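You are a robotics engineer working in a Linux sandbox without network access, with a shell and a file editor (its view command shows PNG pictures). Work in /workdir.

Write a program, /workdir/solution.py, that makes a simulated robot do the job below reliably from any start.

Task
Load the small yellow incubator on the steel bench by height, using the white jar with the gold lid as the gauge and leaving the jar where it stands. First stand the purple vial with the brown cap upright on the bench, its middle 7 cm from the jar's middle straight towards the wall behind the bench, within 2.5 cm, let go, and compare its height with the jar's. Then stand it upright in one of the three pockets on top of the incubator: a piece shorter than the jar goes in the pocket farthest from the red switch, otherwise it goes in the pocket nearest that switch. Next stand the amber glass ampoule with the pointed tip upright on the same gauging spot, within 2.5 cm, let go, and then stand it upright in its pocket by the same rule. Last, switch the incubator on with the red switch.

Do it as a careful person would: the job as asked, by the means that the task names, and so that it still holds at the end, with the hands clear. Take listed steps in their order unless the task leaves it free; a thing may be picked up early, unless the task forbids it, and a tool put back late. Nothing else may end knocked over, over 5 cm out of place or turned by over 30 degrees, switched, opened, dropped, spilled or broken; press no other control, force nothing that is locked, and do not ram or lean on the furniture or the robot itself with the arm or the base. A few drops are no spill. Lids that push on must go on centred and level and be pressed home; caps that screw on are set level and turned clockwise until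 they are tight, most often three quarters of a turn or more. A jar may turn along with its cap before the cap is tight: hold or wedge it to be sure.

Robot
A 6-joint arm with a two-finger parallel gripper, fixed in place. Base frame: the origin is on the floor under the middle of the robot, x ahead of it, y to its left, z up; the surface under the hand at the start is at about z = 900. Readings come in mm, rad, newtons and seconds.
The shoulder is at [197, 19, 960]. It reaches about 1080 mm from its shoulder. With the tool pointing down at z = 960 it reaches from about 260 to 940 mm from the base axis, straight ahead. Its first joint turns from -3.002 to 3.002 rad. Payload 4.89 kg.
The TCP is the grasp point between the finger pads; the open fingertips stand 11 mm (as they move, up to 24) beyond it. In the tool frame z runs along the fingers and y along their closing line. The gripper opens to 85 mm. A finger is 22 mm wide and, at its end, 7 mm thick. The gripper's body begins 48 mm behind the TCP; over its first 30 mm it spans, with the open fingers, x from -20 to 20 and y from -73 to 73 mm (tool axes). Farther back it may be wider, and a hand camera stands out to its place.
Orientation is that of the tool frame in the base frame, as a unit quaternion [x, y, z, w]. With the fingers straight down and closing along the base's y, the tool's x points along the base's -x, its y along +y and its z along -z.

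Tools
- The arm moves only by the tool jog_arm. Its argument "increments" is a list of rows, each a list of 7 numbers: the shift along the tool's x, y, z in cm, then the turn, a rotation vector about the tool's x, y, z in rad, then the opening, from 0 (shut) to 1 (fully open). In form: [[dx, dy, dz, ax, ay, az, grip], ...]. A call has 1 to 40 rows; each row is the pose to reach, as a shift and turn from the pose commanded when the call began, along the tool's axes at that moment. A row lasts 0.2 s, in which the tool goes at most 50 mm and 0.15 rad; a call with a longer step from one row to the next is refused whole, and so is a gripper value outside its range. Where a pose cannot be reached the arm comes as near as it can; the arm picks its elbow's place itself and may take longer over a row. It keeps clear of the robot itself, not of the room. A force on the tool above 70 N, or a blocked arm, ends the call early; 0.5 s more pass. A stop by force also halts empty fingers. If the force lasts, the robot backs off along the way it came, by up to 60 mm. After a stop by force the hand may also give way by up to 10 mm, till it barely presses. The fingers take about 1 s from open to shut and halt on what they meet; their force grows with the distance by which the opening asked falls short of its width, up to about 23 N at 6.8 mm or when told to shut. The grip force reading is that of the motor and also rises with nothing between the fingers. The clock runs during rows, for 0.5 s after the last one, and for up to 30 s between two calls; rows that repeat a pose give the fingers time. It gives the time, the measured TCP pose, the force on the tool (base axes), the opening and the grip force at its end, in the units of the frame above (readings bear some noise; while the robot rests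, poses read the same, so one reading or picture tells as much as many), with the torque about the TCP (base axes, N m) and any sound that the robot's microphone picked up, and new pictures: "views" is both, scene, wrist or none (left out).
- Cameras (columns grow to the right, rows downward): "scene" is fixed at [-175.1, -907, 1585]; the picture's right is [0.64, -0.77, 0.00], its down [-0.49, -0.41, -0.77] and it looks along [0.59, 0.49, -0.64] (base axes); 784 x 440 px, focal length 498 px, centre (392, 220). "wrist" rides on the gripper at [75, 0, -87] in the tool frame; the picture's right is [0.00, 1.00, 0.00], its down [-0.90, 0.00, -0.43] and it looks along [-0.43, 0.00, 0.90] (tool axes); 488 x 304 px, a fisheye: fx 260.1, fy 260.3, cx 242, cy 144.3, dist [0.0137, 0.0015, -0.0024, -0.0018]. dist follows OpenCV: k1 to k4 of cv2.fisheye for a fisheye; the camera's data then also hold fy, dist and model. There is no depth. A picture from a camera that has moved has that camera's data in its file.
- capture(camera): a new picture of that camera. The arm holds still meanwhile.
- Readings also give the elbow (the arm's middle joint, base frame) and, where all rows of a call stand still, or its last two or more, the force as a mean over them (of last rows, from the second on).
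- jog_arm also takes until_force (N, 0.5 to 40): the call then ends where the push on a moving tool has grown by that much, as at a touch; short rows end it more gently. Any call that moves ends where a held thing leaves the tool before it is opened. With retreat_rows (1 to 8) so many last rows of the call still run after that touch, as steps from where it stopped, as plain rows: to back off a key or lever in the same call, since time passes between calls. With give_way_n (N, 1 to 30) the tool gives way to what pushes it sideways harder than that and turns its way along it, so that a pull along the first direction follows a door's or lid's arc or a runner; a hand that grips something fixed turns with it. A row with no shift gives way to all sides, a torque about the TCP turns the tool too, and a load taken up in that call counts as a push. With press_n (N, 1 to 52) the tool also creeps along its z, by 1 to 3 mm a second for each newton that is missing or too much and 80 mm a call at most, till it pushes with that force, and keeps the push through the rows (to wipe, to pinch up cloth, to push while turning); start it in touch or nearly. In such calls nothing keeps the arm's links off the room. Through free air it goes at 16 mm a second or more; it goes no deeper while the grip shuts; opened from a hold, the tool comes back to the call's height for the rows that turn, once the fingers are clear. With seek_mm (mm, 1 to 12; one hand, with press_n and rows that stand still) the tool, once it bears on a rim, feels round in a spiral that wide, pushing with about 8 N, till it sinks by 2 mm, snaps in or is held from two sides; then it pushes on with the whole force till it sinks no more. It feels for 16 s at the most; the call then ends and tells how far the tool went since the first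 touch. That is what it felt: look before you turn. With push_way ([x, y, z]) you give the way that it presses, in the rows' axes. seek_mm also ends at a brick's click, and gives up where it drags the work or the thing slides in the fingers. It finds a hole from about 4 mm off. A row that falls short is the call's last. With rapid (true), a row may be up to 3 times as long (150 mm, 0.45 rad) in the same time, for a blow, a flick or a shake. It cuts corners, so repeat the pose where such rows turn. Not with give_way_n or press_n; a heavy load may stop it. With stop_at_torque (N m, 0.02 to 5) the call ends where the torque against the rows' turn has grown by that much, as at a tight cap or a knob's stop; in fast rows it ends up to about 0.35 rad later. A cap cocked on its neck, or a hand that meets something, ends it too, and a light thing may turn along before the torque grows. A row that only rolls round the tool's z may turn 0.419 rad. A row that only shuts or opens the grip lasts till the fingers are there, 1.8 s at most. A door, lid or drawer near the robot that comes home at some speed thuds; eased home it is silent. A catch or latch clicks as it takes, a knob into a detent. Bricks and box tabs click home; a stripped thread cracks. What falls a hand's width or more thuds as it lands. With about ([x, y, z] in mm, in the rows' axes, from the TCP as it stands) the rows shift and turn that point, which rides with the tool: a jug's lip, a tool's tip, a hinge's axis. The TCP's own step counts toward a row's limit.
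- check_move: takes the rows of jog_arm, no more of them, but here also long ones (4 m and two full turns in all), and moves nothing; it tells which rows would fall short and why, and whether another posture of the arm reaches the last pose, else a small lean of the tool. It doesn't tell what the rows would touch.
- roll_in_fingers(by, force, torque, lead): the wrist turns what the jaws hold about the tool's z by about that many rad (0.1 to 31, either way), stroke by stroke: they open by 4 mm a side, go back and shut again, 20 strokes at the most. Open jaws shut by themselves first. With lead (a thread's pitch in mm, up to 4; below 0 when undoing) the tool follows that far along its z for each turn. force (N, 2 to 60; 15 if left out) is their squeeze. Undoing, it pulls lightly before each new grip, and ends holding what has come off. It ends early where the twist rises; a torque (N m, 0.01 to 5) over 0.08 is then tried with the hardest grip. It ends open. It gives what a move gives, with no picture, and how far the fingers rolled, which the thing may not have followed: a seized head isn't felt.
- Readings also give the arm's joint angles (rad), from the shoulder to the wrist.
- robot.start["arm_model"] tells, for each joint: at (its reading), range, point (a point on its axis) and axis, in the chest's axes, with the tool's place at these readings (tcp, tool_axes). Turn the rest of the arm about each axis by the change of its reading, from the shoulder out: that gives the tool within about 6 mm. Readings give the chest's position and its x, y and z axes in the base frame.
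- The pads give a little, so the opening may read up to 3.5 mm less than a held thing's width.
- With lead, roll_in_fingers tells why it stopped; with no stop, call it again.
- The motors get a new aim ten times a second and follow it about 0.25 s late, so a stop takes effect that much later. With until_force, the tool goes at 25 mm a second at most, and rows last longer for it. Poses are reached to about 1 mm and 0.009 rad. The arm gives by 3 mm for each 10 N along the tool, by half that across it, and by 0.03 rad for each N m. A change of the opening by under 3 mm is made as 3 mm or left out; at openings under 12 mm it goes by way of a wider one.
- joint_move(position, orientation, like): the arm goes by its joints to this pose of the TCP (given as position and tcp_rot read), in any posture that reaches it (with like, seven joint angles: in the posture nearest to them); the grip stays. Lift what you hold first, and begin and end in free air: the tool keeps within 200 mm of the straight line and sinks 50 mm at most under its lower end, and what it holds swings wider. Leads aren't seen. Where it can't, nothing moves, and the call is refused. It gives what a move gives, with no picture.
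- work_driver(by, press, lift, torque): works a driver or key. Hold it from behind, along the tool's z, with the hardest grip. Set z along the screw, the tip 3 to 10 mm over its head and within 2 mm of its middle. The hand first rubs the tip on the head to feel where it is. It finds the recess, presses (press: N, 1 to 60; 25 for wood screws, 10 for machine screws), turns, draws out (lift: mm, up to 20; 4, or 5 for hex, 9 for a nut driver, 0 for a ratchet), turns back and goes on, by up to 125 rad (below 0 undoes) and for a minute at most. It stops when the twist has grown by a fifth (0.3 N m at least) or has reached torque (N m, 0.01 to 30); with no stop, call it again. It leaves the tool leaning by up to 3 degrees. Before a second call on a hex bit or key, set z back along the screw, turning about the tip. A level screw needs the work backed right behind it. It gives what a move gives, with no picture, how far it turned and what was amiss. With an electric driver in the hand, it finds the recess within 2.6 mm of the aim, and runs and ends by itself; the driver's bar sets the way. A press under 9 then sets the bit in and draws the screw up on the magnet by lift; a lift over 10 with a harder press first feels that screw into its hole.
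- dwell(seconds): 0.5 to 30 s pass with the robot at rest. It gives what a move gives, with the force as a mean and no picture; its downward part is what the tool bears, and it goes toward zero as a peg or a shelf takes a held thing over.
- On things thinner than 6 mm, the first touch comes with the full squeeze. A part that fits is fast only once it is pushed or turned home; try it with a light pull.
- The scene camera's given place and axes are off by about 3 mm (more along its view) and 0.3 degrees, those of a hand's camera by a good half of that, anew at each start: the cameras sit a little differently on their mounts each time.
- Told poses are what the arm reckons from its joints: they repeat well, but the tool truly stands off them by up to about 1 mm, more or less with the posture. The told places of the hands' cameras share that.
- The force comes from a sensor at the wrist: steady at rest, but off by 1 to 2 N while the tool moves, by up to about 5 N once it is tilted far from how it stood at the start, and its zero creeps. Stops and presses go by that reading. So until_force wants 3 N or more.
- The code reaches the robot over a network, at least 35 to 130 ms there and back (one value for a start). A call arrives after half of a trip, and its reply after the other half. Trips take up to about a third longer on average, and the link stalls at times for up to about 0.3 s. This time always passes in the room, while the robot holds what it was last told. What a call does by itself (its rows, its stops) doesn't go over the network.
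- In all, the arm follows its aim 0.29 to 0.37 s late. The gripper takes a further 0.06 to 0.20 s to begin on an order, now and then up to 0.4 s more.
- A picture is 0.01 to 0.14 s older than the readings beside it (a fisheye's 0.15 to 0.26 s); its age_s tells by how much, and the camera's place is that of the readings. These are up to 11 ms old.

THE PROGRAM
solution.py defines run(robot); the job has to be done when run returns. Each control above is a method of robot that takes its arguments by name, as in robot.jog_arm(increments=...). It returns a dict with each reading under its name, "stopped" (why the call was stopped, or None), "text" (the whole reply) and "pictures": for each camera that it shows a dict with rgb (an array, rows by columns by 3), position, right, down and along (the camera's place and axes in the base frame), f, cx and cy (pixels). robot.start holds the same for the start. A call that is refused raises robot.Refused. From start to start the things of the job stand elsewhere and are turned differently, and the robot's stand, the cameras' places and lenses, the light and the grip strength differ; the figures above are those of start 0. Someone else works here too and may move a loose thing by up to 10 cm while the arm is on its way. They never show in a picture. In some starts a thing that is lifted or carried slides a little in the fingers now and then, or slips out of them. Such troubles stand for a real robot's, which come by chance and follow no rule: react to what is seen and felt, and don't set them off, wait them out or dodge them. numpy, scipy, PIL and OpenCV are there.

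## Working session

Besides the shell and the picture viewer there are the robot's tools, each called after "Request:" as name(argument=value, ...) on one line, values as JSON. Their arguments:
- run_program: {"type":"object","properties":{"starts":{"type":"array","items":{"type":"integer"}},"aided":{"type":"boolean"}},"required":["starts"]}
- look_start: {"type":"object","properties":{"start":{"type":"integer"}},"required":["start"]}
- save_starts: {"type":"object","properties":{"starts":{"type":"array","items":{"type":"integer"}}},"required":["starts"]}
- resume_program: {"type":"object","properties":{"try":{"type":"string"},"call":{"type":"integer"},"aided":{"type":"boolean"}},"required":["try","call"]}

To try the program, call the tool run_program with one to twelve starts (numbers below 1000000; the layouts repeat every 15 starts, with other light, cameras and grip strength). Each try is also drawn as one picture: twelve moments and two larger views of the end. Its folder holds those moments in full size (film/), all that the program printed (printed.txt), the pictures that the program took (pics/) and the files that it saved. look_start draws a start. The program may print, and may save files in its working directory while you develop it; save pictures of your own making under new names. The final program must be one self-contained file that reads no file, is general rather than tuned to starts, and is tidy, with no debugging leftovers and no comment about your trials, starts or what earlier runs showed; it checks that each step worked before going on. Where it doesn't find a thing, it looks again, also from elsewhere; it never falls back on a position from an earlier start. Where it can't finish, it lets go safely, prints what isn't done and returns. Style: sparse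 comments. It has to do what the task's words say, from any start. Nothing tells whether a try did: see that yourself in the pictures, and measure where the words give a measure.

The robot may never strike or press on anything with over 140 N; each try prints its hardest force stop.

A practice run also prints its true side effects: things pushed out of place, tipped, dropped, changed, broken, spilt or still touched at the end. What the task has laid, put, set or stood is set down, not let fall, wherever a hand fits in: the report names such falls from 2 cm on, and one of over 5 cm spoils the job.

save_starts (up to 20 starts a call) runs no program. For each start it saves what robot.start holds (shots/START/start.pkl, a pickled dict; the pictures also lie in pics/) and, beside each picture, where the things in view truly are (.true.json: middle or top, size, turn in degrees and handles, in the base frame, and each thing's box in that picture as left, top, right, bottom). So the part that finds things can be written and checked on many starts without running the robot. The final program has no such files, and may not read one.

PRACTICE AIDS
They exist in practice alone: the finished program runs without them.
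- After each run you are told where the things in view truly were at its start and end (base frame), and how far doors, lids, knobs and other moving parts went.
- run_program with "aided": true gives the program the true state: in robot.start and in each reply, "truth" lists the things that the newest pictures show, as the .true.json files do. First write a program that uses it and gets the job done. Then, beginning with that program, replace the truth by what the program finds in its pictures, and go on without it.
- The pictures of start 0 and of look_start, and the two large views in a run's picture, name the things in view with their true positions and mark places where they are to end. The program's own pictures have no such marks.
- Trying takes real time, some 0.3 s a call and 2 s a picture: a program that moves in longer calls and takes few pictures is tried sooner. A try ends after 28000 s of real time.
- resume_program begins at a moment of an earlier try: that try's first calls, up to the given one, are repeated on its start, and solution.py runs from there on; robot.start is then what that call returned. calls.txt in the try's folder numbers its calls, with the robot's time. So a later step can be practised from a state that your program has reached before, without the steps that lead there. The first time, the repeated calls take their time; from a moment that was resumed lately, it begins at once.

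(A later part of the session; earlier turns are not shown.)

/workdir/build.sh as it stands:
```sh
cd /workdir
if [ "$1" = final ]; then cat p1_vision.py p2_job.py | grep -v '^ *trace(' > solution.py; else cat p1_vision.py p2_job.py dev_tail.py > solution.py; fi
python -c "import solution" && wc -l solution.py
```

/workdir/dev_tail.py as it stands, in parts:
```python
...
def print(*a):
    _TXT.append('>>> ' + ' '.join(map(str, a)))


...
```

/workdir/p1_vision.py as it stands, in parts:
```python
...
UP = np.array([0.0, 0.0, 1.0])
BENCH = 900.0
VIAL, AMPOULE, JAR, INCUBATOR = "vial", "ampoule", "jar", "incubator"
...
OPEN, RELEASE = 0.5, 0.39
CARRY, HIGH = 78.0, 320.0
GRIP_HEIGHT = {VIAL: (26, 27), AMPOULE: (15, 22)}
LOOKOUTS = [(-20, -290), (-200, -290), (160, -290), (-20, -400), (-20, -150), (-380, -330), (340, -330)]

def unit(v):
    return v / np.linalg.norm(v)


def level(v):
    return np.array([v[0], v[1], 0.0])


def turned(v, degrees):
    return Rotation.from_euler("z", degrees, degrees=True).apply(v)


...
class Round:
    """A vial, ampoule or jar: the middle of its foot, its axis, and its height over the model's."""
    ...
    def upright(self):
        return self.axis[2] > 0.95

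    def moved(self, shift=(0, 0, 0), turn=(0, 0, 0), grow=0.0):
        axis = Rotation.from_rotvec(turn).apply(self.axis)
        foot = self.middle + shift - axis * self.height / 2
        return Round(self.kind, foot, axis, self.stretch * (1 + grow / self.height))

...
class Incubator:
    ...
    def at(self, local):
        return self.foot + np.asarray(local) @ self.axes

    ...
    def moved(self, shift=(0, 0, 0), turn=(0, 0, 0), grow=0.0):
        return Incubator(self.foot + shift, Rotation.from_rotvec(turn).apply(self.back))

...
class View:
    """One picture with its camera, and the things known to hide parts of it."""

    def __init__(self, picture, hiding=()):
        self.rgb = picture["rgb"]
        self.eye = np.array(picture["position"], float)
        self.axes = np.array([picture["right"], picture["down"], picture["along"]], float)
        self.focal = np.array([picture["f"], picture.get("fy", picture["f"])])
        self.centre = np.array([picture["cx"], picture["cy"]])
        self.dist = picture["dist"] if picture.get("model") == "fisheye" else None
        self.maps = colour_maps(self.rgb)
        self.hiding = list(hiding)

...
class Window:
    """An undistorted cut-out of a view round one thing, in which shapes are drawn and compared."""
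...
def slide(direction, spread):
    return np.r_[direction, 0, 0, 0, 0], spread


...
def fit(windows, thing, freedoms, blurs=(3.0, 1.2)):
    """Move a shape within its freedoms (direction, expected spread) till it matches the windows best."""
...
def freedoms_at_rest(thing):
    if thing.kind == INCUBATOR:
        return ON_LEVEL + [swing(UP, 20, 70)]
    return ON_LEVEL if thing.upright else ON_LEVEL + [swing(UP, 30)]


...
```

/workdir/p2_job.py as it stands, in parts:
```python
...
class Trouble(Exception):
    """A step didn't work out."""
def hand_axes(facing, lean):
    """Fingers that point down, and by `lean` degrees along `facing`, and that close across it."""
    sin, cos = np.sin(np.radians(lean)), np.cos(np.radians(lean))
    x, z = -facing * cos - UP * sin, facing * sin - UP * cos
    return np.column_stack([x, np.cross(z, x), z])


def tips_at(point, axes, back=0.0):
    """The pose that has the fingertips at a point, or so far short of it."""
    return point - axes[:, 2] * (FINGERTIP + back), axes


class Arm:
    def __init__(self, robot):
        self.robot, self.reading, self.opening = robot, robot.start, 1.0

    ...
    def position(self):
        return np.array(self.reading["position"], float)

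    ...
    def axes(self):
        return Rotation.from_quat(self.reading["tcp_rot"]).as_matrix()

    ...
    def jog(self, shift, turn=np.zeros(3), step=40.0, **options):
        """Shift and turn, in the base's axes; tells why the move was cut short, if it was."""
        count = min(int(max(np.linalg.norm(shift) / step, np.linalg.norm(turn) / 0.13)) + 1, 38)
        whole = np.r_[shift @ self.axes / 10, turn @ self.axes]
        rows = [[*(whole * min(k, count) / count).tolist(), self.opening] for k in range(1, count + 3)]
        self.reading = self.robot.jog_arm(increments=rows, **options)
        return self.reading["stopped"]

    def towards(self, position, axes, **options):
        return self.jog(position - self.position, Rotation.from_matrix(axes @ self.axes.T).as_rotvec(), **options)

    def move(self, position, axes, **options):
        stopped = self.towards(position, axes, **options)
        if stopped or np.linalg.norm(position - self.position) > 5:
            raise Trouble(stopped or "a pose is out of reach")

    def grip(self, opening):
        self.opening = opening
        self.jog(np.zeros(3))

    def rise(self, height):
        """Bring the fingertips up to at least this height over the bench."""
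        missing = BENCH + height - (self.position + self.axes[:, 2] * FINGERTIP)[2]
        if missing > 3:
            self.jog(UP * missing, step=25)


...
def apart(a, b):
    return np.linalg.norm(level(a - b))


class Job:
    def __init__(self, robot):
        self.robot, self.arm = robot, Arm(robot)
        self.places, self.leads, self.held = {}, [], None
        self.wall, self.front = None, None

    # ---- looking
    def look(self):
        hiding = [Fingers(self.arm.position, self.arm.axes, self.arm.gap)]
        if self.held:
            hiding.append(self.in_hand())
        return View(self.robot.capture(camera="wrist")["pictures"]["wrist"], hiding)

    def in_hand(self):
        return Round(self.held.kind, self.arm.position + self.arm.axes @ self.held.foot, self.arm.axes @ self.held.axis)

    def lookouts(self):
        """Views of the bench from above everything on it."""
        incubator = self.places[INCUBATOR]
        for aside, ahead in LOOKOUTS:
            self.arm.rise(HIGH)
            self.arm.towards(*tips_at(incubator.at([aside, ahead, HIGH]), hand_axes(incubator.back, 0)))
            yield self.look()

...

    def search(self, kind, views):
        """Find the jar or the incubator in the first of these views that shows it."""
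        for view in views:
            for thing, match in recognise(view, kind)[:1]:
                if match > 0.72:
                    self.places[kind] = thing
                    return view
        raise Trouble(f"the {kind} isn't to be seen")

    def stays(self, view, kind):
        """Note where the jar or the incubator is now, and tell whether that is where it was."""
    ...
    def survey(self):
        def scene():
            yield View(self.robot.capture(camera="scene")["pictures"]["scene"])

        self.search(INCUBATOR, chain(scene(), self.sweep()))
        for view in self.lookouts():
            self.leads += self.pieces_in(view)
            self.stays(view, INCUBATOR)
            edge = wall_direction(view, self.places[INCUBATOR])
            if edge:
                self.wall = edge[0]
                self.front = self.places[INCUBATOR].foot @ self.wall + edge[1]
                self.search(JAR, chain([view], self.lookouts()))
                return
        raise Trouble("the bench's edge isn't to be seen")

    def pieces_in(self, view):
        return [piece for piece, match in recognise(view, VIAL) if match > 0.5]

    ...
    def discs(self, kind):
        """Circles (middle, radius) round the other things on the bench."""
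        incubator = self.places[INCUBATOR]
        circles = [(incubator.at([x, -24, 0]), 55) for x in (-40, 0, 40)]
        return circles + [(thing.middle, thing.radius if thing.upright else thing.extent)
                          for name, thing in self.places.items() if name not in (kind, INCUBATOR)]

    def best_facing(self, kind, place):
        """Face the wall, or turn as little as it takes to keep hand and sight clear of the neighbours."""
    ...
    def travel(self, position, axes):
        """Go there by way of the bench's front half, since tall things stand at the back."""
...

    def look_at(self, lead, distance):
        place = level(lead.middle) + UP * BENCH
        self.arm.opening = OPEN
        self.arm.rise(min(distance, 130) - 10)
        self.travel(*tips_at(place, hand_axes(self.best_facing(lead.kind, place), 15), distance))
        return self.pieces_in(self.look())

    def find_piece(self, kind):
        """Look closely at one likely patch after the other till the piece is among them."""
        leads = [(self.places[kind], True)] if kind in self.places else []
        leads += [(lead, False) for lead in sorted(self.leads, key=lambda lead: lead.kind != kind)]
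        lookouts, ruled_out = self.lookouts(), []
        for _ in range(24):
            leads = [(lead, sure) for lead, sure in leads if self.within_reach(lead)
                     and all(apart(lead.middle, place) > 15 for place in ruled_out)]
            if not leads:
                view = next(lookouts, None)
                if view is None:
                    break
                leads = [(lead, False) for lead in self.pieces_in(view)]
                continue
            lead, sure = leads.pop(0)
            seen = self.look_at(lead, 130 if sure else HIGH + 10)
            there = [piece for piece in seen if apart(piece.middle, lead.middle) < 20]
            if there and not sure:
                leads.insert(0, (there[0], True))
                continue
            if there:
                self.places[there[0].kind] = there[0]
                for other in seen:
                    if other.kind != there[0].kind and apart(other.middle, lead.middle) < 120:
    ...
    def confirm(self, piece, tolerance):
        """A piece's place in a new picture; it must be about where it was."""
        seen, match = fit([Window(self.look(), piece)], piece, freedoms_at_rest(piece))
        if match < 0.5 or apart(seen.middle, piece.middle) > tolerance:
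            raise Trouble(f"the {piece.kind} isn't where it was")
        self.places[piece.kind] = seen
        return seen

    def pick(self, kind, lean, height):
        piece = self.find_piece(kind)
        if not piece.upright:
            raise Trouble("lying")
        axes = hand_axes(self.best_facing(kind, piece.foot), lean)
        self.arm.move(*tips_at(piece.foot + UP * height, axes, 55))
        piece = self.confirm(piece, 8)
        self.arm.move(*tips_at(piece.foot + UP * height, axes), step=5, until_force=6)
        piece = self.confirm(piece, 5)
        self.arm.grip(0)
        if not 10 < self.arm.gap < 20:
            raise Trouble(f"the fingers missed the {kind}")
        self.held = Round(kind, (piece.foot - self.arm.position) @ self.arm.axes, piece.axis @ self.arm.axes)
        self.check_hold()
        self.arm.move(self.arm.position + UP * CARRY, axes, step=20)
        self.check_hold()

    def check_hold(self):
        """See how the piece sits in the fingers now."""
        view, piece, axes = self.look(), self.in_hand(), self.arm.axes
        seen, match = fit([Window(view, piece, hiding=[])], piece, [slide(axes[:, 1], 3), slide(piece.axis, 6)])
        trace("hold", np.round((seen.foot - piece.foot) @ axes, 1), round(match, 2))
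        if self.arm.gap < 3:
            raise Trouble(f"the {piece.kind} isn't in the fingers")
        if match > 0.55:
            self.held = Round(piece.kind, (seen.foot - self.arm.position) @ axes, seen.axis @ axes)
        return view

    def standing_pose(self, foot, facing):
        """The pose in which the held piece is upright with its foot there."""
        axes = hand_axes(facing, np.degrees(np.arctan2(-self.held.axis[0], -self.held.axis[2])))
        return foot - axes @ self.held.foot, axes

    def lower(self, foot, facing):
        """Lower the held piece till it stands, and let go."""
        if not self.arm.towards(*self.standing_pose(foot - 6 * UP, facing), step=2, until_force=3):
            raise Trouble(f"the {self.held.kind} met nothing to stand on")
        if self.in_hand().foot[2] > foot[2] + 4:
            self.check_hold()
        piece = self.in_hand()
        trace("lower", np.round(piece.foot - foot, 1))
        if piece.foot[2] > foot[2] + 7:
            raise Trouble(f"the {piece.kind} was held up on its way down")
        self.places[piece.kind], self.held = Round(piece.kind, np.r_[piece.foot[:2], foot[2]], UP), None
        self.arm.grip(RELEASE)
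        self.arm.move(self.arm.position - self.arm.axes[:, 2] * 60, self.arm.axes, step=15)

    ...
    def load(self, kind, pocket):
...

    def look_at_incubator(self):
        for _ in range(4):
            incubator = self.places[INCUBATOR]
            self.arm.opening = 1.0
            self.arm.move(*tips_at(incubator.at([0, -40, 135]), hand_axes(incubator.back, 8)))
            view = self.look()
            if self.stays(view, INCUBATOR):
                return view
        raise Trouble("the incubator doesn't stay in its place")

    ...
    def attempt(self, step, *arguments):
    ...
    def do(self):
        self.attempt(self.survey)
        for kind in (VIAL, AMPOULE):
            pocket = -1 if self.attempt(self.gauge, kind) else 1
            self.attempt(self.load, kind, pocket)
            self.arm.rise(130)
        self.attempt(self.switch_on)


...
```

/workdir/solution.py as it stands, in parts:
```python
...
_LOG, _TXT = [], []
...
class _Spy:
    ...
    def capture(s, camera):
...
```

View /workdir/runs/008_start24/film.png

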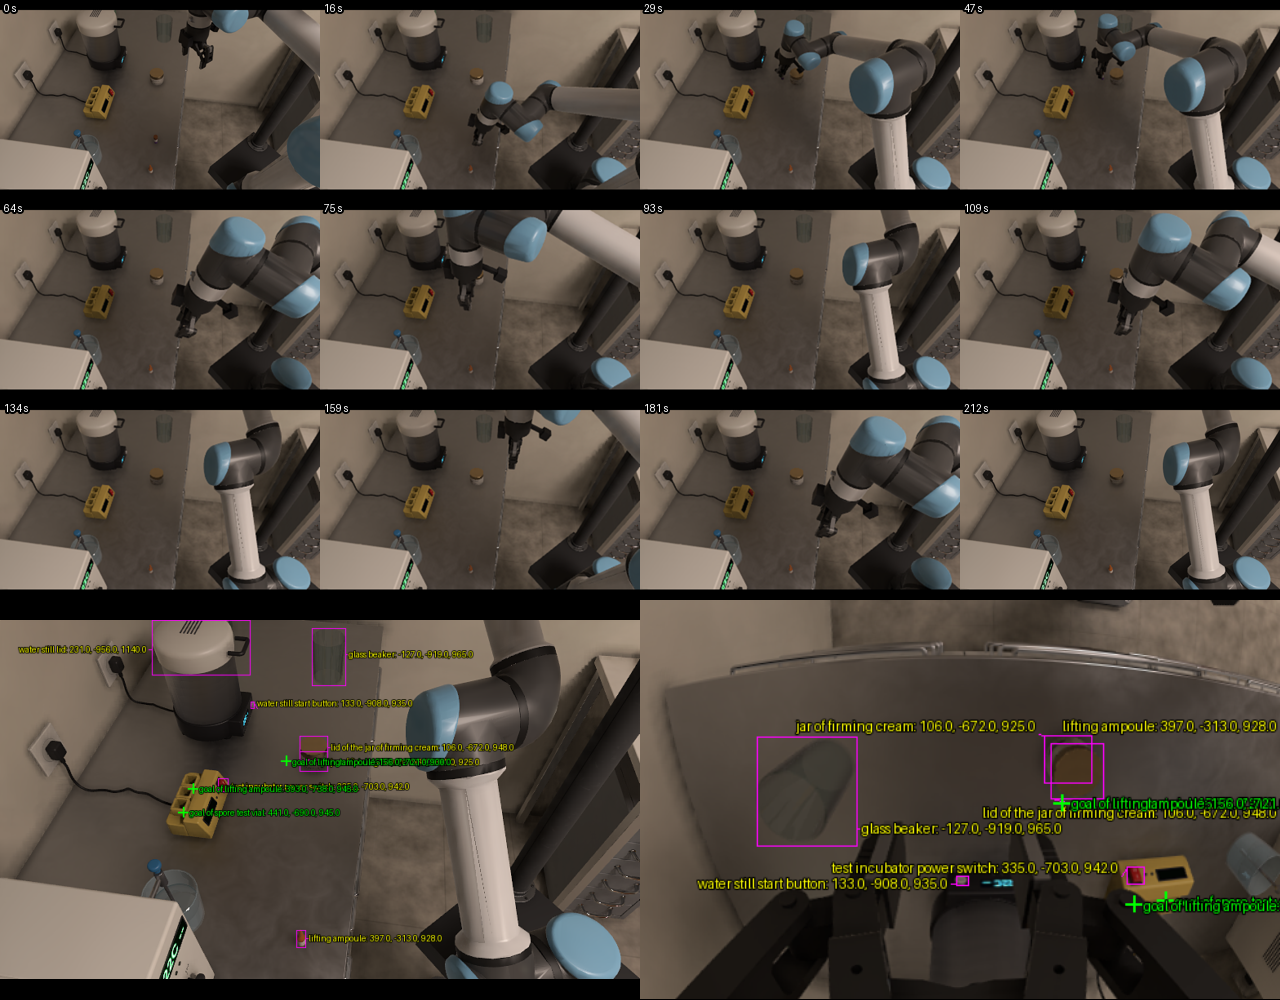

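```bash
cd /workdir && head -5 runs/008_start13/calls.txt | cut -c1-300; python - <<'E'
import pickle,numpy as np
for n in range(15):
    s=pickle.load(open(f'shots/{n}/start.pkl','rb'))
    print(n,s['position'],s['tcp_rot'],s['joint angles'],s['elbow'],np.round(s['pictures']['scene']['position']))
s=pickle.load(open(f'shots/13/start.pkl','rb')); print(s['arm_model'])
E
```

```text
1 0.0 s capture
2 1.8 s jog_arm
3 2.7 s jog_arm
4 2.7 s capture
5 4.6 s jog_arm
0 [250.7, -402.7, 1229.3] [0.0, 1.0, 0.0, 0.0] [-1.435, -0.133, 0.0, 1.473, 1.339, 1.571, -1.435] [58.9, 57.0, 1380.9] [-175. -907. 1585.]
1 [9.8, -475.8, 1202.6] [0.0, 1.0, 0.0, 0.0] [-1.96, -0.066, 0.0, 1.482, 1.415, 1.571, -1.96] [77.2, 23.1, 1384.1] [ 478.  -50. 1641.]
2 [-117.3, -766.8, 1111.7] [0.0, 1.0, 0.0, 0.0] [-1.969, 0.761, 0.0, 0.588, 1.349, 1.571, -1.97] [-47.1, -273.0, 1268.1] [ 750. -194. 1684.]
3 [-103.6, -768.9, 1134.2] [-0.001, 1.0, 0.0, 0.0] [-1.951, 0.784, 0.0, 0.489, 1.272, 1.571, -1.953] [-45.0, -280.9, 1260.9] [ 364.  -11. 1746.]
4 [230.5, -415.9, 1148.5] [0.0, 1.0, -0.001, 0.0] [-1.485, -0.148, 0.0, 1.695, 1.546, 1.571, -1.485] [62.1, 63.0, 1379.9] [-274. -603. 1674.]
5 [-110.2, -767.8, 1112.0] [0.0, 1.0, 0.0, 0.0] [-1.96, 0.759, 0.0, 0.593, 1.351, 1.571, -1.96] [-43.8, -272.9, 1269.0] [ 632.  -78. 1570.]
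6 [482.4, -226.6, 1240.1] [0.001, 1.0, 0.0, 0.0] [-0.775, -0.045, 0.0, 1.363, 1.318, 1.571, -0.773] [51.0, 18.0, 1384.9] [-130. -741. 1745.]
7 [384.6, -383.9, 1216.8] [0.001, 1.0, 0.0, 0.0] [-1.14, 0.0, 0.0, 1.382, 1.381, 1.571, -1.138] [65.9, 2.8, 1385.0] [-233. -539. 1682.]
8 [358.8, -311.5, 1187.8] [-0.001, 1.0, 0.001, 0.0] [-1.122, -0.183, 0.0, 1.621, 1.435, 1.569, -1.124] [33.1, 73.2, 1378.0] [-197. -797. 1694.]
9 [115.5, -451.2, 1172.7] [0.001, 1.0, -0.001, -0.001] [-1.747, -0.134, 0.0, 1.62, 1.487, 1.571, -1.745] [77.0, 53.9, 1381.0] [ 705.  -83. 1706.]
10 [363.7, -427.2, 1165.3] [0.001, 1.0, 0.0, 0.002] [-1.213, 0.035, 0.0, 1.478, 1.513, 1.567, -1.211] [72.2, -12.2, 1385.1] [ 739. -256. 1648.]
11 [54.3, -468.9, 1212.0] [0.0, 1.0, 0.0, 0.0] [-1.873, -0.086, 0.0, 1.477, 1.391, 1.571, -1.871] [78.0, 33.2, 1383.0] [ 735.  368. 1822.]
12 [275.9, -345.2, 1164.6] [0.0, 1.0, 0.0, 0.0] [-1.347, -0.251, 0.0, 1.733, 1.48, 1.571, -1.347] [43.1, 105.0, 1371.9] [-473. -665. 1493.]
13 [-14.8, -477.5, 1221.8] [-0.001, 1.0, -0.001, 0.0] [-2.007, -0.047, 0.0, 1.414, 1.368, 1.569, -2.011] [75.0, 14.9, 1384.9] [-179. -884. 1662.]
14 [470.0, -107.0, 1236.6] [0.0, 1.0, 0.0, 0.0] [-0.576, -0.182, 0.0, 1.492, 1.311, 1.571, -0.578] [-0.2, 48.0, 1378.0] [ -70. -935. 1646.]
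{'at': [-2.00783, -0.0466, 0.0, 1.41389, 1.36851, 1.56975, -2.00992], 'range': [[-2.96706, 2.96706], [-1.65806, 1.95477], [0.0, 0.0], [0.03491, 2.86234], [-1.15192, 4.76475], [-2.96706, 2.96706], [-3.05433, 3.05433]], 'point': [[60.0, 0.0, 0.0], [185.0, -58.4, 0.0], [185.0, -58.4, 0.0], [74.7, 14.9, 424.5], [-87.8, -332.9, 503.7], [27.2, -386.6, 503.7], [-15.0, -477.4, 403.8]], 'axis': [[0.0, 0.0, 1.0], [0.906, -0.4233, 0.0], [0.0, 0.0, 0.0], [0.906, -0.4233, 0.0], [-0.906, 0.4233, 0.0], [0.4233, 0.906, -0.0012], [0.0004, -0.0015, -1.0]], 'slides': [False, False, False, False, False, False, False], 'tcp': [-15.0, -477.6, 261.8], 'tool_axes': [[-1.0, -0.002, -0.0004], [-0.002, 1.0, -0.0015], [0.0004, -0.0015, -1.0]]}
```

View /workdir/runs/008_start13/film.png

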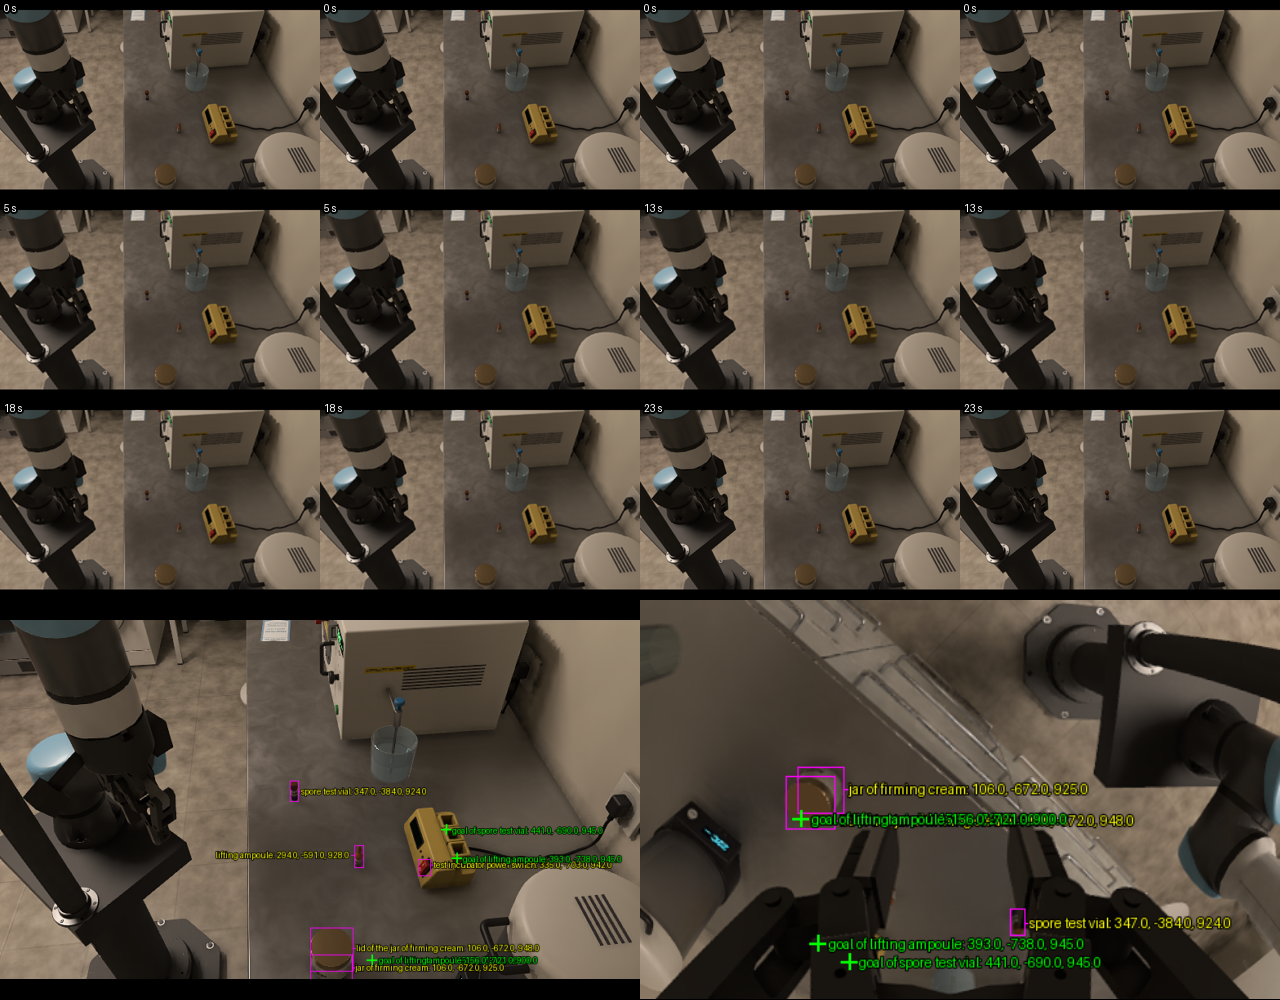

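```bash
cd /workdir && cat p1_vision.py p2_job.py > solution.py && cat >> solution.py <<'E'

def trace(*a): pass
def run(robot):
    j=Job(robot); a=j.arm
    j.search(INCUBATOR,[View(robot.start['pictures']['scene'])]); inc=j.places[INCUBATOR]
    def chk(tag,p,R,n=8):
        w=np.r_[(p-a.position)@a.axes/10,Rotation.from_matrix(R@a.axes.T).as_rotvec()@a.axes]
        r=robot.check_move(increments=[[*(w*k/n).tolist(),1] for k in range(1,n+1)])
        print(tag,np.round(p),r['text'][:420].replace('\n',' '))
    chk('up',a.position+[0,0,1244-a.position[2]],a.axes,3)
    p,R=tips_at(inc.at([-20,-290,300]),hand_axes(inc.back,0))
    chk('survey',p,R)
    a.towards(p,R); print(a.reading['text'][:500])
    for q in ([243,-364,1242],[164,-408,1242],[243,-364,1150]):
        chk('high',np.array(q),hand_axes(inc.back,15),4)
E
```

```text
(no output)
```

Request:
run_program(starts=[13,9])

```text
start 13: the program ran to its end; ended at 2 s after 6 calls; force stops 0; side effects: none; picture: runs/009_start13/film.png
truly, at the start (base frame, mm): spore test vial middle [347.0, -384.0, 924.0], turned -34.0 degrees; sterilizing bench top top [523.0, -226.0, 900.0], turned -135.0 degrees; test incubator left pocket top [441.0, -690.0, 945.0], turned -135.0 degrees; lifting ampoule middle [294.0, -591.0, 928.0], turned -151.0 degrees; test incubator right pocket top [393.0, -738.0, 945.0], turned -135.0 degrees; test incubator power switch middle [335.0, -703.0, 942.0], turned to -7.0 degrees (shut -7.0, open 7.0); lid of the jar of firming cream middle [106.0, -672.0, 948.0], turned 135.0 degrees; jar of firming cream middle [106.0, -672.0, 925.0], turned 135.0 degrees
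truly, at the end (base frame, mm): spore test vial middle [347.0, -384.0, 924.0], turned -34.0 degrees; sterilizing bench top top [523.0, -226.0, 900.0], turned -135.0 degrees; test incubator left pocket top [441.0, -690.0, 945.0], turned -135.0 degrees; lifting ampoule middle [294.0, -591.0, 928.0], turned -151.0 degrees; test incubator right pocket top [393.0, -738.0, 945.0], turned -135.0 degrees; test incubator power switch middle [335.0, -703.0, 942.0], turned to -7.0 degrees (shut -7.0, open 7.0); lid of the jar of firming cream middle [106.0, -672.0, 948.0], turned 135.0 degrees; jar of firming cream middle [106.0, -672.0, 925.0], turned 135.0 degrees
truly, parts that move: test incubator power switch turns from -7 (shut) to 7 (open) degrees: -7 at the start, -7 to -7 on the way, -7 at the end
up [ -15. -478. 1244.] would fall short: row 2, 3 (row 2: the arm would meet the robot's body; short by 9.0 mm and 0.0 rad; no clear posture reaches the last pose from here; it does with the tool turned by [0.262, 0.0, 0.0] rad about the base axes)
survey [ 231. -493. 1224.] would fall short: row 1, 2, 3, 4, 5, 6, 7, 8 (row 1: the arm would meet the robot's body; short by 10.0 mm and 0.035 rad; another posture of the arm reaches the last pose)
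time: 1.8
position: [5.5, -478.8, 1221.8]
tcp_rot: [0.031, 1.0, -0.001, 0.0]
contact_force: [0.0, -0.2, 0.0]
moment: [0.03, 0.01, 0.01]
finger_gap: 85.1
grasp_force: 0.1
joint angles: [-1.965, -0.051, 0.0, 1.417, 1.368, 1.571, -1.902]
elbow: [75.0, 16.9, 1384.3]
out of reach, approached as far as the arm can: row 1 (row 1: the arm would meet the robot's body; short by 15.0 mm and 0.052 rad)
joints allow a turn about the tool's z of: [4.887, -1.047]
chest position: [0.2, -0.1, 959.9]
chest axes: 
high [ 243 -364 1242] would fall short: row 1, 2, 3, 4 (row 1: the arm would meet the robot's body; short by 66.0 mm and 0.175 rad; another posture of the arm reaches the last pose)
high [ 164 -408 1242] would fall short: row 1, 2, 3, 4 (row 1: the arm would meet the robot's body; short by 44.0 mm and 0.175 rad; another posture of the arm reaches the last pose)
high [ 243 -364 1150] every row is in reach

start 9: the program ran to its end; ended at 3 s after 6 calls; force stops 0; side effects: none; picture: runs/009_start9/film.png
truly, at the start (base frame, mm): spore test vial middle [311.0, -399.0, 924.0], turned -28.0 degrees; sterilizing bench top top [523.0, -226.0, 900.0], turned -135.0 degrees; test incubator left pocket top [441.0, -690.0, 945.0], turned -135.0 degrees; lifting ampoule middle [397.0, -313.0, 928.0], turned -103.0 degrees; test incubator right pocket top [393.0, -738.0, 945.0], turned -135.0 degrees; test incubator power switch middle [335.0, -703.0, 942.0], turned to -7.0 degrees (shut -7.0, open 7.0); lid of the jar of firming cream middle [106.0, -672.0, 948.0], turned 135.0 degrees; jar of firming cream middle [106.0, -672.0, 925.0], turned 135.0 degrees
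truly, at the end (base frame, mm): spore test vial middle [311.0, -399.0, 924.0], turned -28.0 degrees; sterilizing bench top top [523.0, -226.0, 900.0], turned -135.0 degrees; test incubator left pocket top [441.0, -690.0, 945.0], turned -135.0 degrees; lifting ampoule middle [397.0, -313.0, 928.0], turned -103.0 degrees; test incubator right pocket top [393.0, -738.0, 945.0], turned -135.0 degrees; test incubator power switch middle [335.0, -703.0, 942.0], turned to -7.0 degrees (shut -7.0, open 7.0); lid of the jar of firming cream middle [106.0, -672.0, 948.0], turned 135.0 degrees; jar of firming cream middle [106.0, -672.0, 925.0], turned 135.0 degrees; steam sterilizer dip tube middle [552.0, -495.0, 1034.0], slid to -0.0 (shut 0.0, open 110.0); test incubator middle [401.0, -698.0, 933.0], turned -135.0 degrees; sterilizer feed cup middle [552.0, -495.0, 945.0], turned 135.0 degrees; steam sterilizer program dial middle [584.0, -301.0, 1050.0], turned to 0.0 degrees (shut 0.0, open 60.0)
truly, parts that move: test incubator power switch turns from -7 (shut) to 7 (open) degrees: -7 at the start, -7 to -7 on the way, -7 at the end; steam sterilizer dip tube slides from 0 (shut) to 110 (open) mm: -0 at the start, -0 to -0 on the way, -0 at the end; steam sterilizer program dial turns from 0 (shut) to 60 (open) degrees: 0 at the start, 0 to 0 on the way, 0 at the end
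up [ 116. -451. 1244.] every row is in reach
survey [ 222. -492. 1224.] every row is in reach
time: 2.9
position: [221.2, -492.3, 1223.7]
tcp_rot: [0.378, 0.926, 0.001, 0.001]
contact_force: [-0.3, 0.2, 0.3]
mean force: [0.23, 0.35, 0.58]
moment: [-0.02, -0.04, -0.01]
finger_gap: 85.3
grasp_force: 0.1
joint angles: [-1.518, 0.04, 0.0, 1.321, 1.361, 1.567, -0.744]
elbow: [68.1, -17.2, 1385.1]
joints allow a turn about the tool's z of: [3.665, -2.269]
chest position: [-0.0, 0.0, 960.1]
chest axes: [[1.0, 0.0, 0.0], [0.0, 1.0, 0.0], [0.0, 0.0, 1.0]]
high [ 243 -364 1242] would fall short: row 4 (row 4: the arm would meet the robot's body; short by 15.0 mm and 0.035 rad; no clear posture reaches the last pose from here; it does with the tool turned by [-0.175, 0.175, -0.07] rad about the base axes)
high [ 164 -408 1242] would fall short: row 4 (row 4: the arm would meet the robot's body; short by 28.0 mm and 0.07 rad; no clear posture reaches the last pose from here; it does with the tool turned by [-0.175, 0.175, -0.07] rad about the base axes)
high [ 243 -364 1150] every row is in reach
```

```bash
cd /workdir && cat > slip.py <<'E'
import pickle,sys,numpy as np,glob
np.set_printoptions(precision=0,suppress=True,linewidth=200)
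for d in sys.argv[1:]:
    L=pickle.load(open(d+'/log.pkl','rb')); out=[]; first={}; 
    for i,l in enumerate(L):
        for t in l['truth']:
            if t['name'] in('spore test vial','lifting ampoule'):
                c=np.array(t['centre']); q=(c-l['p'])@l['R']
                if 10<l['gap']<20 and np.linalg.norm(q)<45: out.append((i,t['name'][-4:],q,t['tilt'],l['gap']))
    prev=None; s=''
    for i,n,q,tl,g in out:
        if prev and prev[1]==n and i-prev[0]==1 and (np.abs(q-prev[2]).max()>1.6 or abs(tl-prev[3])>2): s+=f' [pic{i} {n} d={q-prev[2]} tilt {prev[3]}->{tl} gap {prev[4]}->{g}]'
        prev=(i,n,q,tl,g)
    print(d,s)
E
python slip.py runs/00[78]_*; grep -n -A32 'The ampoule measures' runs/008_start14/trace.txt | tail -24 | cut -c1-170
```

```text
runs/007_start7 
runs/007_start8 
runs/008_start11 
runs/008_start12 
runs/008_start13 
runs/008_start14 
runs/008_start20 
runs/008_start21 
runs/008_start22 
runs/008_start23  [pic33 oule d=[ 0. -0.  2.] tilt 0->0 gap 16.0->15.6]
runs/008_start24 
runs/008_start9 
100-c79 pic32 load/pick/check_hold st vial[475.0, -653.0, 969.0]/0 ampoule[188.0, -684.0, 928.0]/0 g cream[141.0, -636.0, 925.0]/0 cubator[437.0, -663.0, 933.0]/0
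101-   hold [ 0.2 -1.1  1.2] 0.7
102-c80 t119 load/pick [184.7, -679.6, 1023.7] F[0.3, 0.2, -0.3] gap 15.6 35.3  
103-c81 pic33 load/pick/check_hold st vial[475.0, -653.0, 969.0]/0 ampoule[187.0, -684.0, 1006.0]/0 g cream[141.0, -636.0, 925.0]/0 cubator[437.0, -663.0, 933.0]/0
104-   hold [ 0.1 -0.1  0.7] 0.82
105-c82 t122 load [422.7, -697.6, 1027.8] F[-0.1, 0.1, 0.0] gap 15.6 35.5  
106-c83 pic34 load/check_hold st vial[475.0, -653.0, 969.0]/0 ampoule[426.0, -701.0, 1011.0]/0 cubator[437.0, -663.0, 933.0]/0 g cream[141.0, -636.0, 925.0]/0
107-   hold [-0.1  0.3 -0.8] 0.85
108-c84 t124 load [422.1, -697.1, 1019.9] F[-0.1, -0.2, 0.1] gap 15.6 36.0  
109-c85 t126 load/lower [422.2, -697.1, 1011.4] F[0.2, -0.3, 0.3] gap 15.6 36.1 stopped in row 7: the force on the tool changed by as much as was asked; the commanded pos
110-c86 pic35 load/lower/check_hold st vial[475.0, -653.0, 969.0]/0 ampoule[426.0, -701.0, 994.0]/0 cubator[437.0, -663.0, 933.0]/0 g cream[141.0, -636.0, 925.0]/0
111-   hold [0.1 0.2 0.5] 0.82
112-   lower [ 0.5  0.4 19.6]
113->>> Setback: the ampoule was held up on its way down
114-c87 t127 recover [422.3, -696.8, 1033.3] F[0.3, -0.3, 0.3] gap 15.6 36.3  
115-c88 t130 recover/stand_on_spot/travel [165.0, -658.4, 1024.2] F[1.2, 0.0, 0.3] gap 15.6 36.2  
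116-c89 pic36 recover/stand_on_spot/check_hold st vial[475.0, -653.0, 969.0]/0 ampoule[167.0, -663.0, 1007.0]/0 g cream[141.0, -636.0, 925.0]/0 cubator[437.0, -663.0, 933
117-   hold [-0.  -0.1 -0. ] 0.77
118-c90 t131 recover/stand_on_spot [186.8, -678.4, 1024.5] F[0.1, 0.1, -0.5] gap 15.6 35.9  
119-c91 t133 recover/stand_on_spot [187.4, -678.9, 962.0] F[0.4, 0.1, 0.4] gap 15.6 36.0  
120-c92 pic37 recover/stand_on_spot/check_hold st vial[475.0, -653.0, 969.0]/0 ampoule[189.0, -684.0, 945.0]/0 g cream[141.0, -636.0, 925.0]/0 cubator[437.0, -663.0, 933.
121-   hold [-0.   0.1 -0.1] 0.79
122-c93 t136 recover/stand_on_spot/lower [186.4, -678.0, 945.4] F[0.5, -0.1, 0.3] gap 15.6 36.0 stopped in row 12: the force on the tool changed by as much as was asked; 
123-   lower [-0.2  0.1 -1.3]
```

```bash
cd /workdir && python - <<'E'
s=open('p1_vision.py').read()
s=s.replace('''    def __init__(self, picture, hiding=()):
        self.rgb = picture["rgb"]
        self.eye = np.array(picture["position"], float)''','''    def __init__(self, picture, hiding=(), offset=0.0):
        self.rgb = picture["rgb"]
        self.eye = np.array(picture["position"], float) + offset''')
s=s.replace('''CARRY, HIGH = 78.0, 320.0''','''CARRY, HIGH = 72.0, 200.0''')
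a=s.index('LOOKOUTS ='); b=s.index('\n',a)
s=s[:a]+'''LYING_GRIP = {VIAL: (36, 39), AMPOULE: (17, 21)}
LOOKOUTS = [(-20, -330, 0), (-200, -330, 0), (160, -330, 0), (0, -200, 10), (-350, -330, 0), (330, -330, 0)]'''+s[b:]
open('p1_vision.py','w').write(s)

s=open('p2_job.py').read()
s=s.replace('''        self.wall, self.front = None, None
''','''        self.wall, self.front, self.camera_offset = None, None, np.zeros(3)
''')
s=s.replace('''        return View(self.robot.capture(camera="wrist")["pictures"]["wrist"], hiding)''','''        picture = self.robot.capture(camera="wrist")["pictures"]["wrist"]
        return View(picture, hiding, self.arm.axes @ self.camera_offset)''')
a=s.index('    def lookouts(self)'); b=s.index('    def search(self')
s=s[:a]+'''    def fly(self, position, axes):
        """Go to a high viewpoint, or as near as the arm gets; the camera's boom leaves most room low down."""
        self.arm.rise(150)
        if self.arm.position[2] > position[2] + 20:
            self.arm.jog(UP * (position[2] - self.arm.position[2]))
        self.arm.towards(position, axes)

    def lookouts(self):
        """Views of the bench from over its free front half."""
        incubator = self.places[INCUBATOR]
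        for aside, ahead, lean in LOOKOUTS:
            self.fly(*tips_at(incubator.at([aside, ahead, HIGH]), hand_axes(incubator.back, lean)))
            yield self.look()

    def sweep(self):
        """Views from where the hand is, in all directions that its wrist allows."""
        place, facing = self.arm.position, unit(level(self.arm.position))
        for angle in (0, 50, 100, 50, 0, -50):
            self.arm.towards(place, hand_axes(turned(facing, angle), 10))
            yield self.look()

'''+s[b:]
s=s.replace('''            self.stays(view, INCUBATOR)
            edge =''','''            edge =''')
s=s.replace('''    def pieces_in(self, view):''','''    def calibrate(self):
        """Work out how far the hand camera sits off its told place, from three views of the incubator."""
        rows, seen = [], []
        for angle in (-45, 45, 0):
            view, incubator = self.look_at_incubator(angle), self.places[INCUBATOR]
            floating, _ = fit([Window(view, incubator)], incubator, freedoms_at_rest(incubator) + [slide(UP, 20)])
            rows.append(np.c_[np.eye(3)[:, :2], -self.arm.axes])
            seen.append(floating.foot - BENCH * UP)
        answer, misfit = np.linalg.lstsq(np.vstack(rows), np.hstack(seen), rcond=None)[:2]
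        trace("calibrate", np.round(answer, 1), np.round(misfit, 1), np.round(seen, 1).tolist())
        if misfit[0] > 12:
            raise Trouble("the views of the incubator disagree")
        self.camera_offset += answer[2:]
        self.stays(self.look(), INCUBATOR)

    def pieces_in(self, view):''')
s=s.replace('''    def look_at_incubator(self):
        for _ in range(4):
            incubator = self.places[INCUBATOR]
            self.arm.opening = 1.0
            self.arm.move(*tips_at(incubator.at([0, -40, 135]), hand_axes(incubator.back, 8)))
''','''    def look_at_incubator(self, angle=0):
        for _ in range(4):
            incubator = self.places[INCUBATOR]
            self.arm.opening = 1.0
            self.travel(*tips_at(incubator.at([0, -35, 135]), hand_axes(turned(incubator.back, angle), 10)))
''')
s=s.replace('''        self.attempt(self.survey)
''','''        self.attempt(self.survey)
        self.attempt(self.calibrate)
''')
a=s.index('    def look_at(self, lead'); b=s.index('    def find_piece')
s=s[:a]+'''    def look_at(self, lead, close):
        """The pieces seen from close to a lead, or from over the bench's front half in case it is false."""
        place = level(lead.middle) + UP * BENCH
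        self.arm.opening = OPEN
        self.arm.rise(120)
        if close:
            self.travel(*tips_at(place, hand_axes(self.best_facing(lead.kind, place), 15), 130))
        else:
            back = max(place @ self.wall - self.front - 130, 20)
            lean = np.clip(np.degrees(np.arctan2(back + 90, HIGH + 90)) - 23, 5, 30)
            self.travel(*tips_at(place - back * self.wall + (HIGH - 20) * UP, hand_axes(self.wall, lean)))
        return self.pieces_in(self.look())

'''+s[b:]
s=s.replace("self.look_at(lead, 130 if sure else HIGH + 10)","self.look_at(lead, sure)")
a=s.index('    def pick(self'); b=s.index('    def check_hold')
s=s[:a]+'''    def grasp(self, piece, grip_point, axes):
        """Close the fingers on a piece, with their tips at `grip_point(piece)`."""
        self.arm.opening = OPEN
        self.arm.move(*tips_at(grip_point(piece), axes, 55))
        piece = self.confirm(piece, 8)
        self.arm.move(*tips_at(grip_point(piece), axes), step=5, until_force=6)
        piece = self.confirm(piece, 5)
        self.arm.grip(0)
        if not 10 < self.arm.gap < 20:
            raise Trouble(f"the fingers missed the {piece.kind}")
        self.held = Round(piece.kind, (piece.foot - self.arm.position) @ self.arm.axes, piece.axis @ self.arm.axes)
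        self.check_hold()

    def pick(self, kind, lean, height):
        piece = self.find_piece(kind)
        if not piece.upright:
            self.stand_up(piece)
            piece = self.find_piece(kind)
        self.grasp(piece, lambda p: p.foot + UP * height, hand_axes(self.best_facing(kind, piece.foot), lean))
        self.arm.move(self.arm.position + UP * CARRY, self.arm.axes, step=20)
        self.check_hold()

    def free_place(self, kind, near):
        """A place in the bench's front half with room on both sides for a slanted hand."""
        incubator, along = self.places[INCUBATOR], np.cross(self.wall, UP)
        base = incubator.foot + self.wall * (self.front - incubator.foot @ self.wall)

        def worth(place):
            room = min(np.hypot(0.55 * ((middle - place) @ along), (middle - place) @ self.wall) - radius
                       for middle, radius in self.discs(kind))
            return min(room, 85) - 0.03 * apart(place, near)

        return max((base + along * aside + self.wall * ahead
                    for aside in range(-240, 61, 20) for ahead in (110, 135, 160)), key=worth)

    def stand_up(self, piece):
        """Lay a fallen piece along the bench in a free place, take it there aslant, and turn it upright."""
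        kind, along = piece.kind, np.cross(self.wall, UP)
        straight, aslant = LYING_GRIP[kind]
        place = self.free_place(kind, piece.middle)
        sign = 1 if piece.axis @ self.wall >= 0 else -1
        self.grasp(piece, lambda p: level(p.foot + p.axis * straight) + UP * (BENCH + 2.5),
                   hand_axes(sign * piece.axis, 0))
        heading = along if piece.axis @ along >= 0 else -along
        self.arm.move(self.arm.position + UP * CARRY, self.arm.axes, step=15)
        axes = hand_axes(sign * heading, 0)
        self.arm.move(*tips_at(place + UP * CARRY, axes), step=15)
        self.arm.move(*tips_at(place + UP * 14, axes), step=15)
        self.arm.towards(*tips_at(place - UP * 4, axes), step=2, until_force=3)
        self.places[kind] = self.in_hand().moved(UP * (BENCH + 8 - self.in_hand().middle[2]))
        self.let_go()

        piece = self.confirm(self.places[kind], 12)
        self.arm.rise(100)
        self.arm.move(self.arm.position, hand_axes(self.wall, 0))
        self.arm.move(self.arm.position, hand_axes(piece.axis, 0))
        axes = hand_axes(piece.axis, -55)
        self.grasp(piece, lambda p: level(p.foot + p.axis * aslant) + UP * (BENCH + 1.8) + 11 * axes[:, 0], axes)
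        self.arm.move(self.arm.position + UP * 45, axes, step=15)
        self.check_hold()
        self.arm.move(*self.standing_pose(place + UP * 18, piece.axis), step=10)
        self.check_hold()
        self.lower(place, piece.axis)

'''+s[b:]
s=s.replace('''        self.places[piece.kind], self.held = Round(piece.kind, np.r_[piece.foot[:2], foot[2]], UP), None
        self.arm.grip(RELEASE)
''','''        self.places[piece.kind] = Round(piece.kind, np.r_[piece.foot[:2], foot[2]], UP)
        self.let_go()

    def let_go(self):
        self.held = None
        self.arm.grip(RELEASE)
''')
open('p2_job.py','w').write(s)
E
cat > exp_drop.py <<'E'

def _do(self):
    self.attempt(self.survey); self.attempt(self.calibrate)
    def one(kind,h):
        self.pick(kind,15,GRIP_HEIGHT[kind][0])
        place=self.free_place(kind,self.places[INCUBATOR].foot)
        self.arm.move(*self.standing_pose(place+UP*CARRY,self.wall))
        self.arm.move(*self.standing_pose(place+UP*h,self.wall))
        self.held=None; self.arm.grip(.5); self.places[kind]=Round(kind,place,UP)
        self.arm.rise(130); out=[]
        for k in range(3):
            self.look()
            out+=[(np.round([(np.array(t['centre'])-place)@v for v in (-np.cross(self.wall,UP),self.wall,UP)]).tolist(),t['tilt']) for t in _LOG[-1]['truth'] if t['name'].endswith(kind)]
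            self.robot.dwell(seconds=2)
        print('drop',kind,h,out)
    for h in (10,20,35,50,70):
        for kind in (VIAL,AMPOULE):
            self.attempt(one,kind,h)
Job.do=_do
E
sh build.sh; cat exp_drop.py >> solution.py
```

```text
951 solution.py
```

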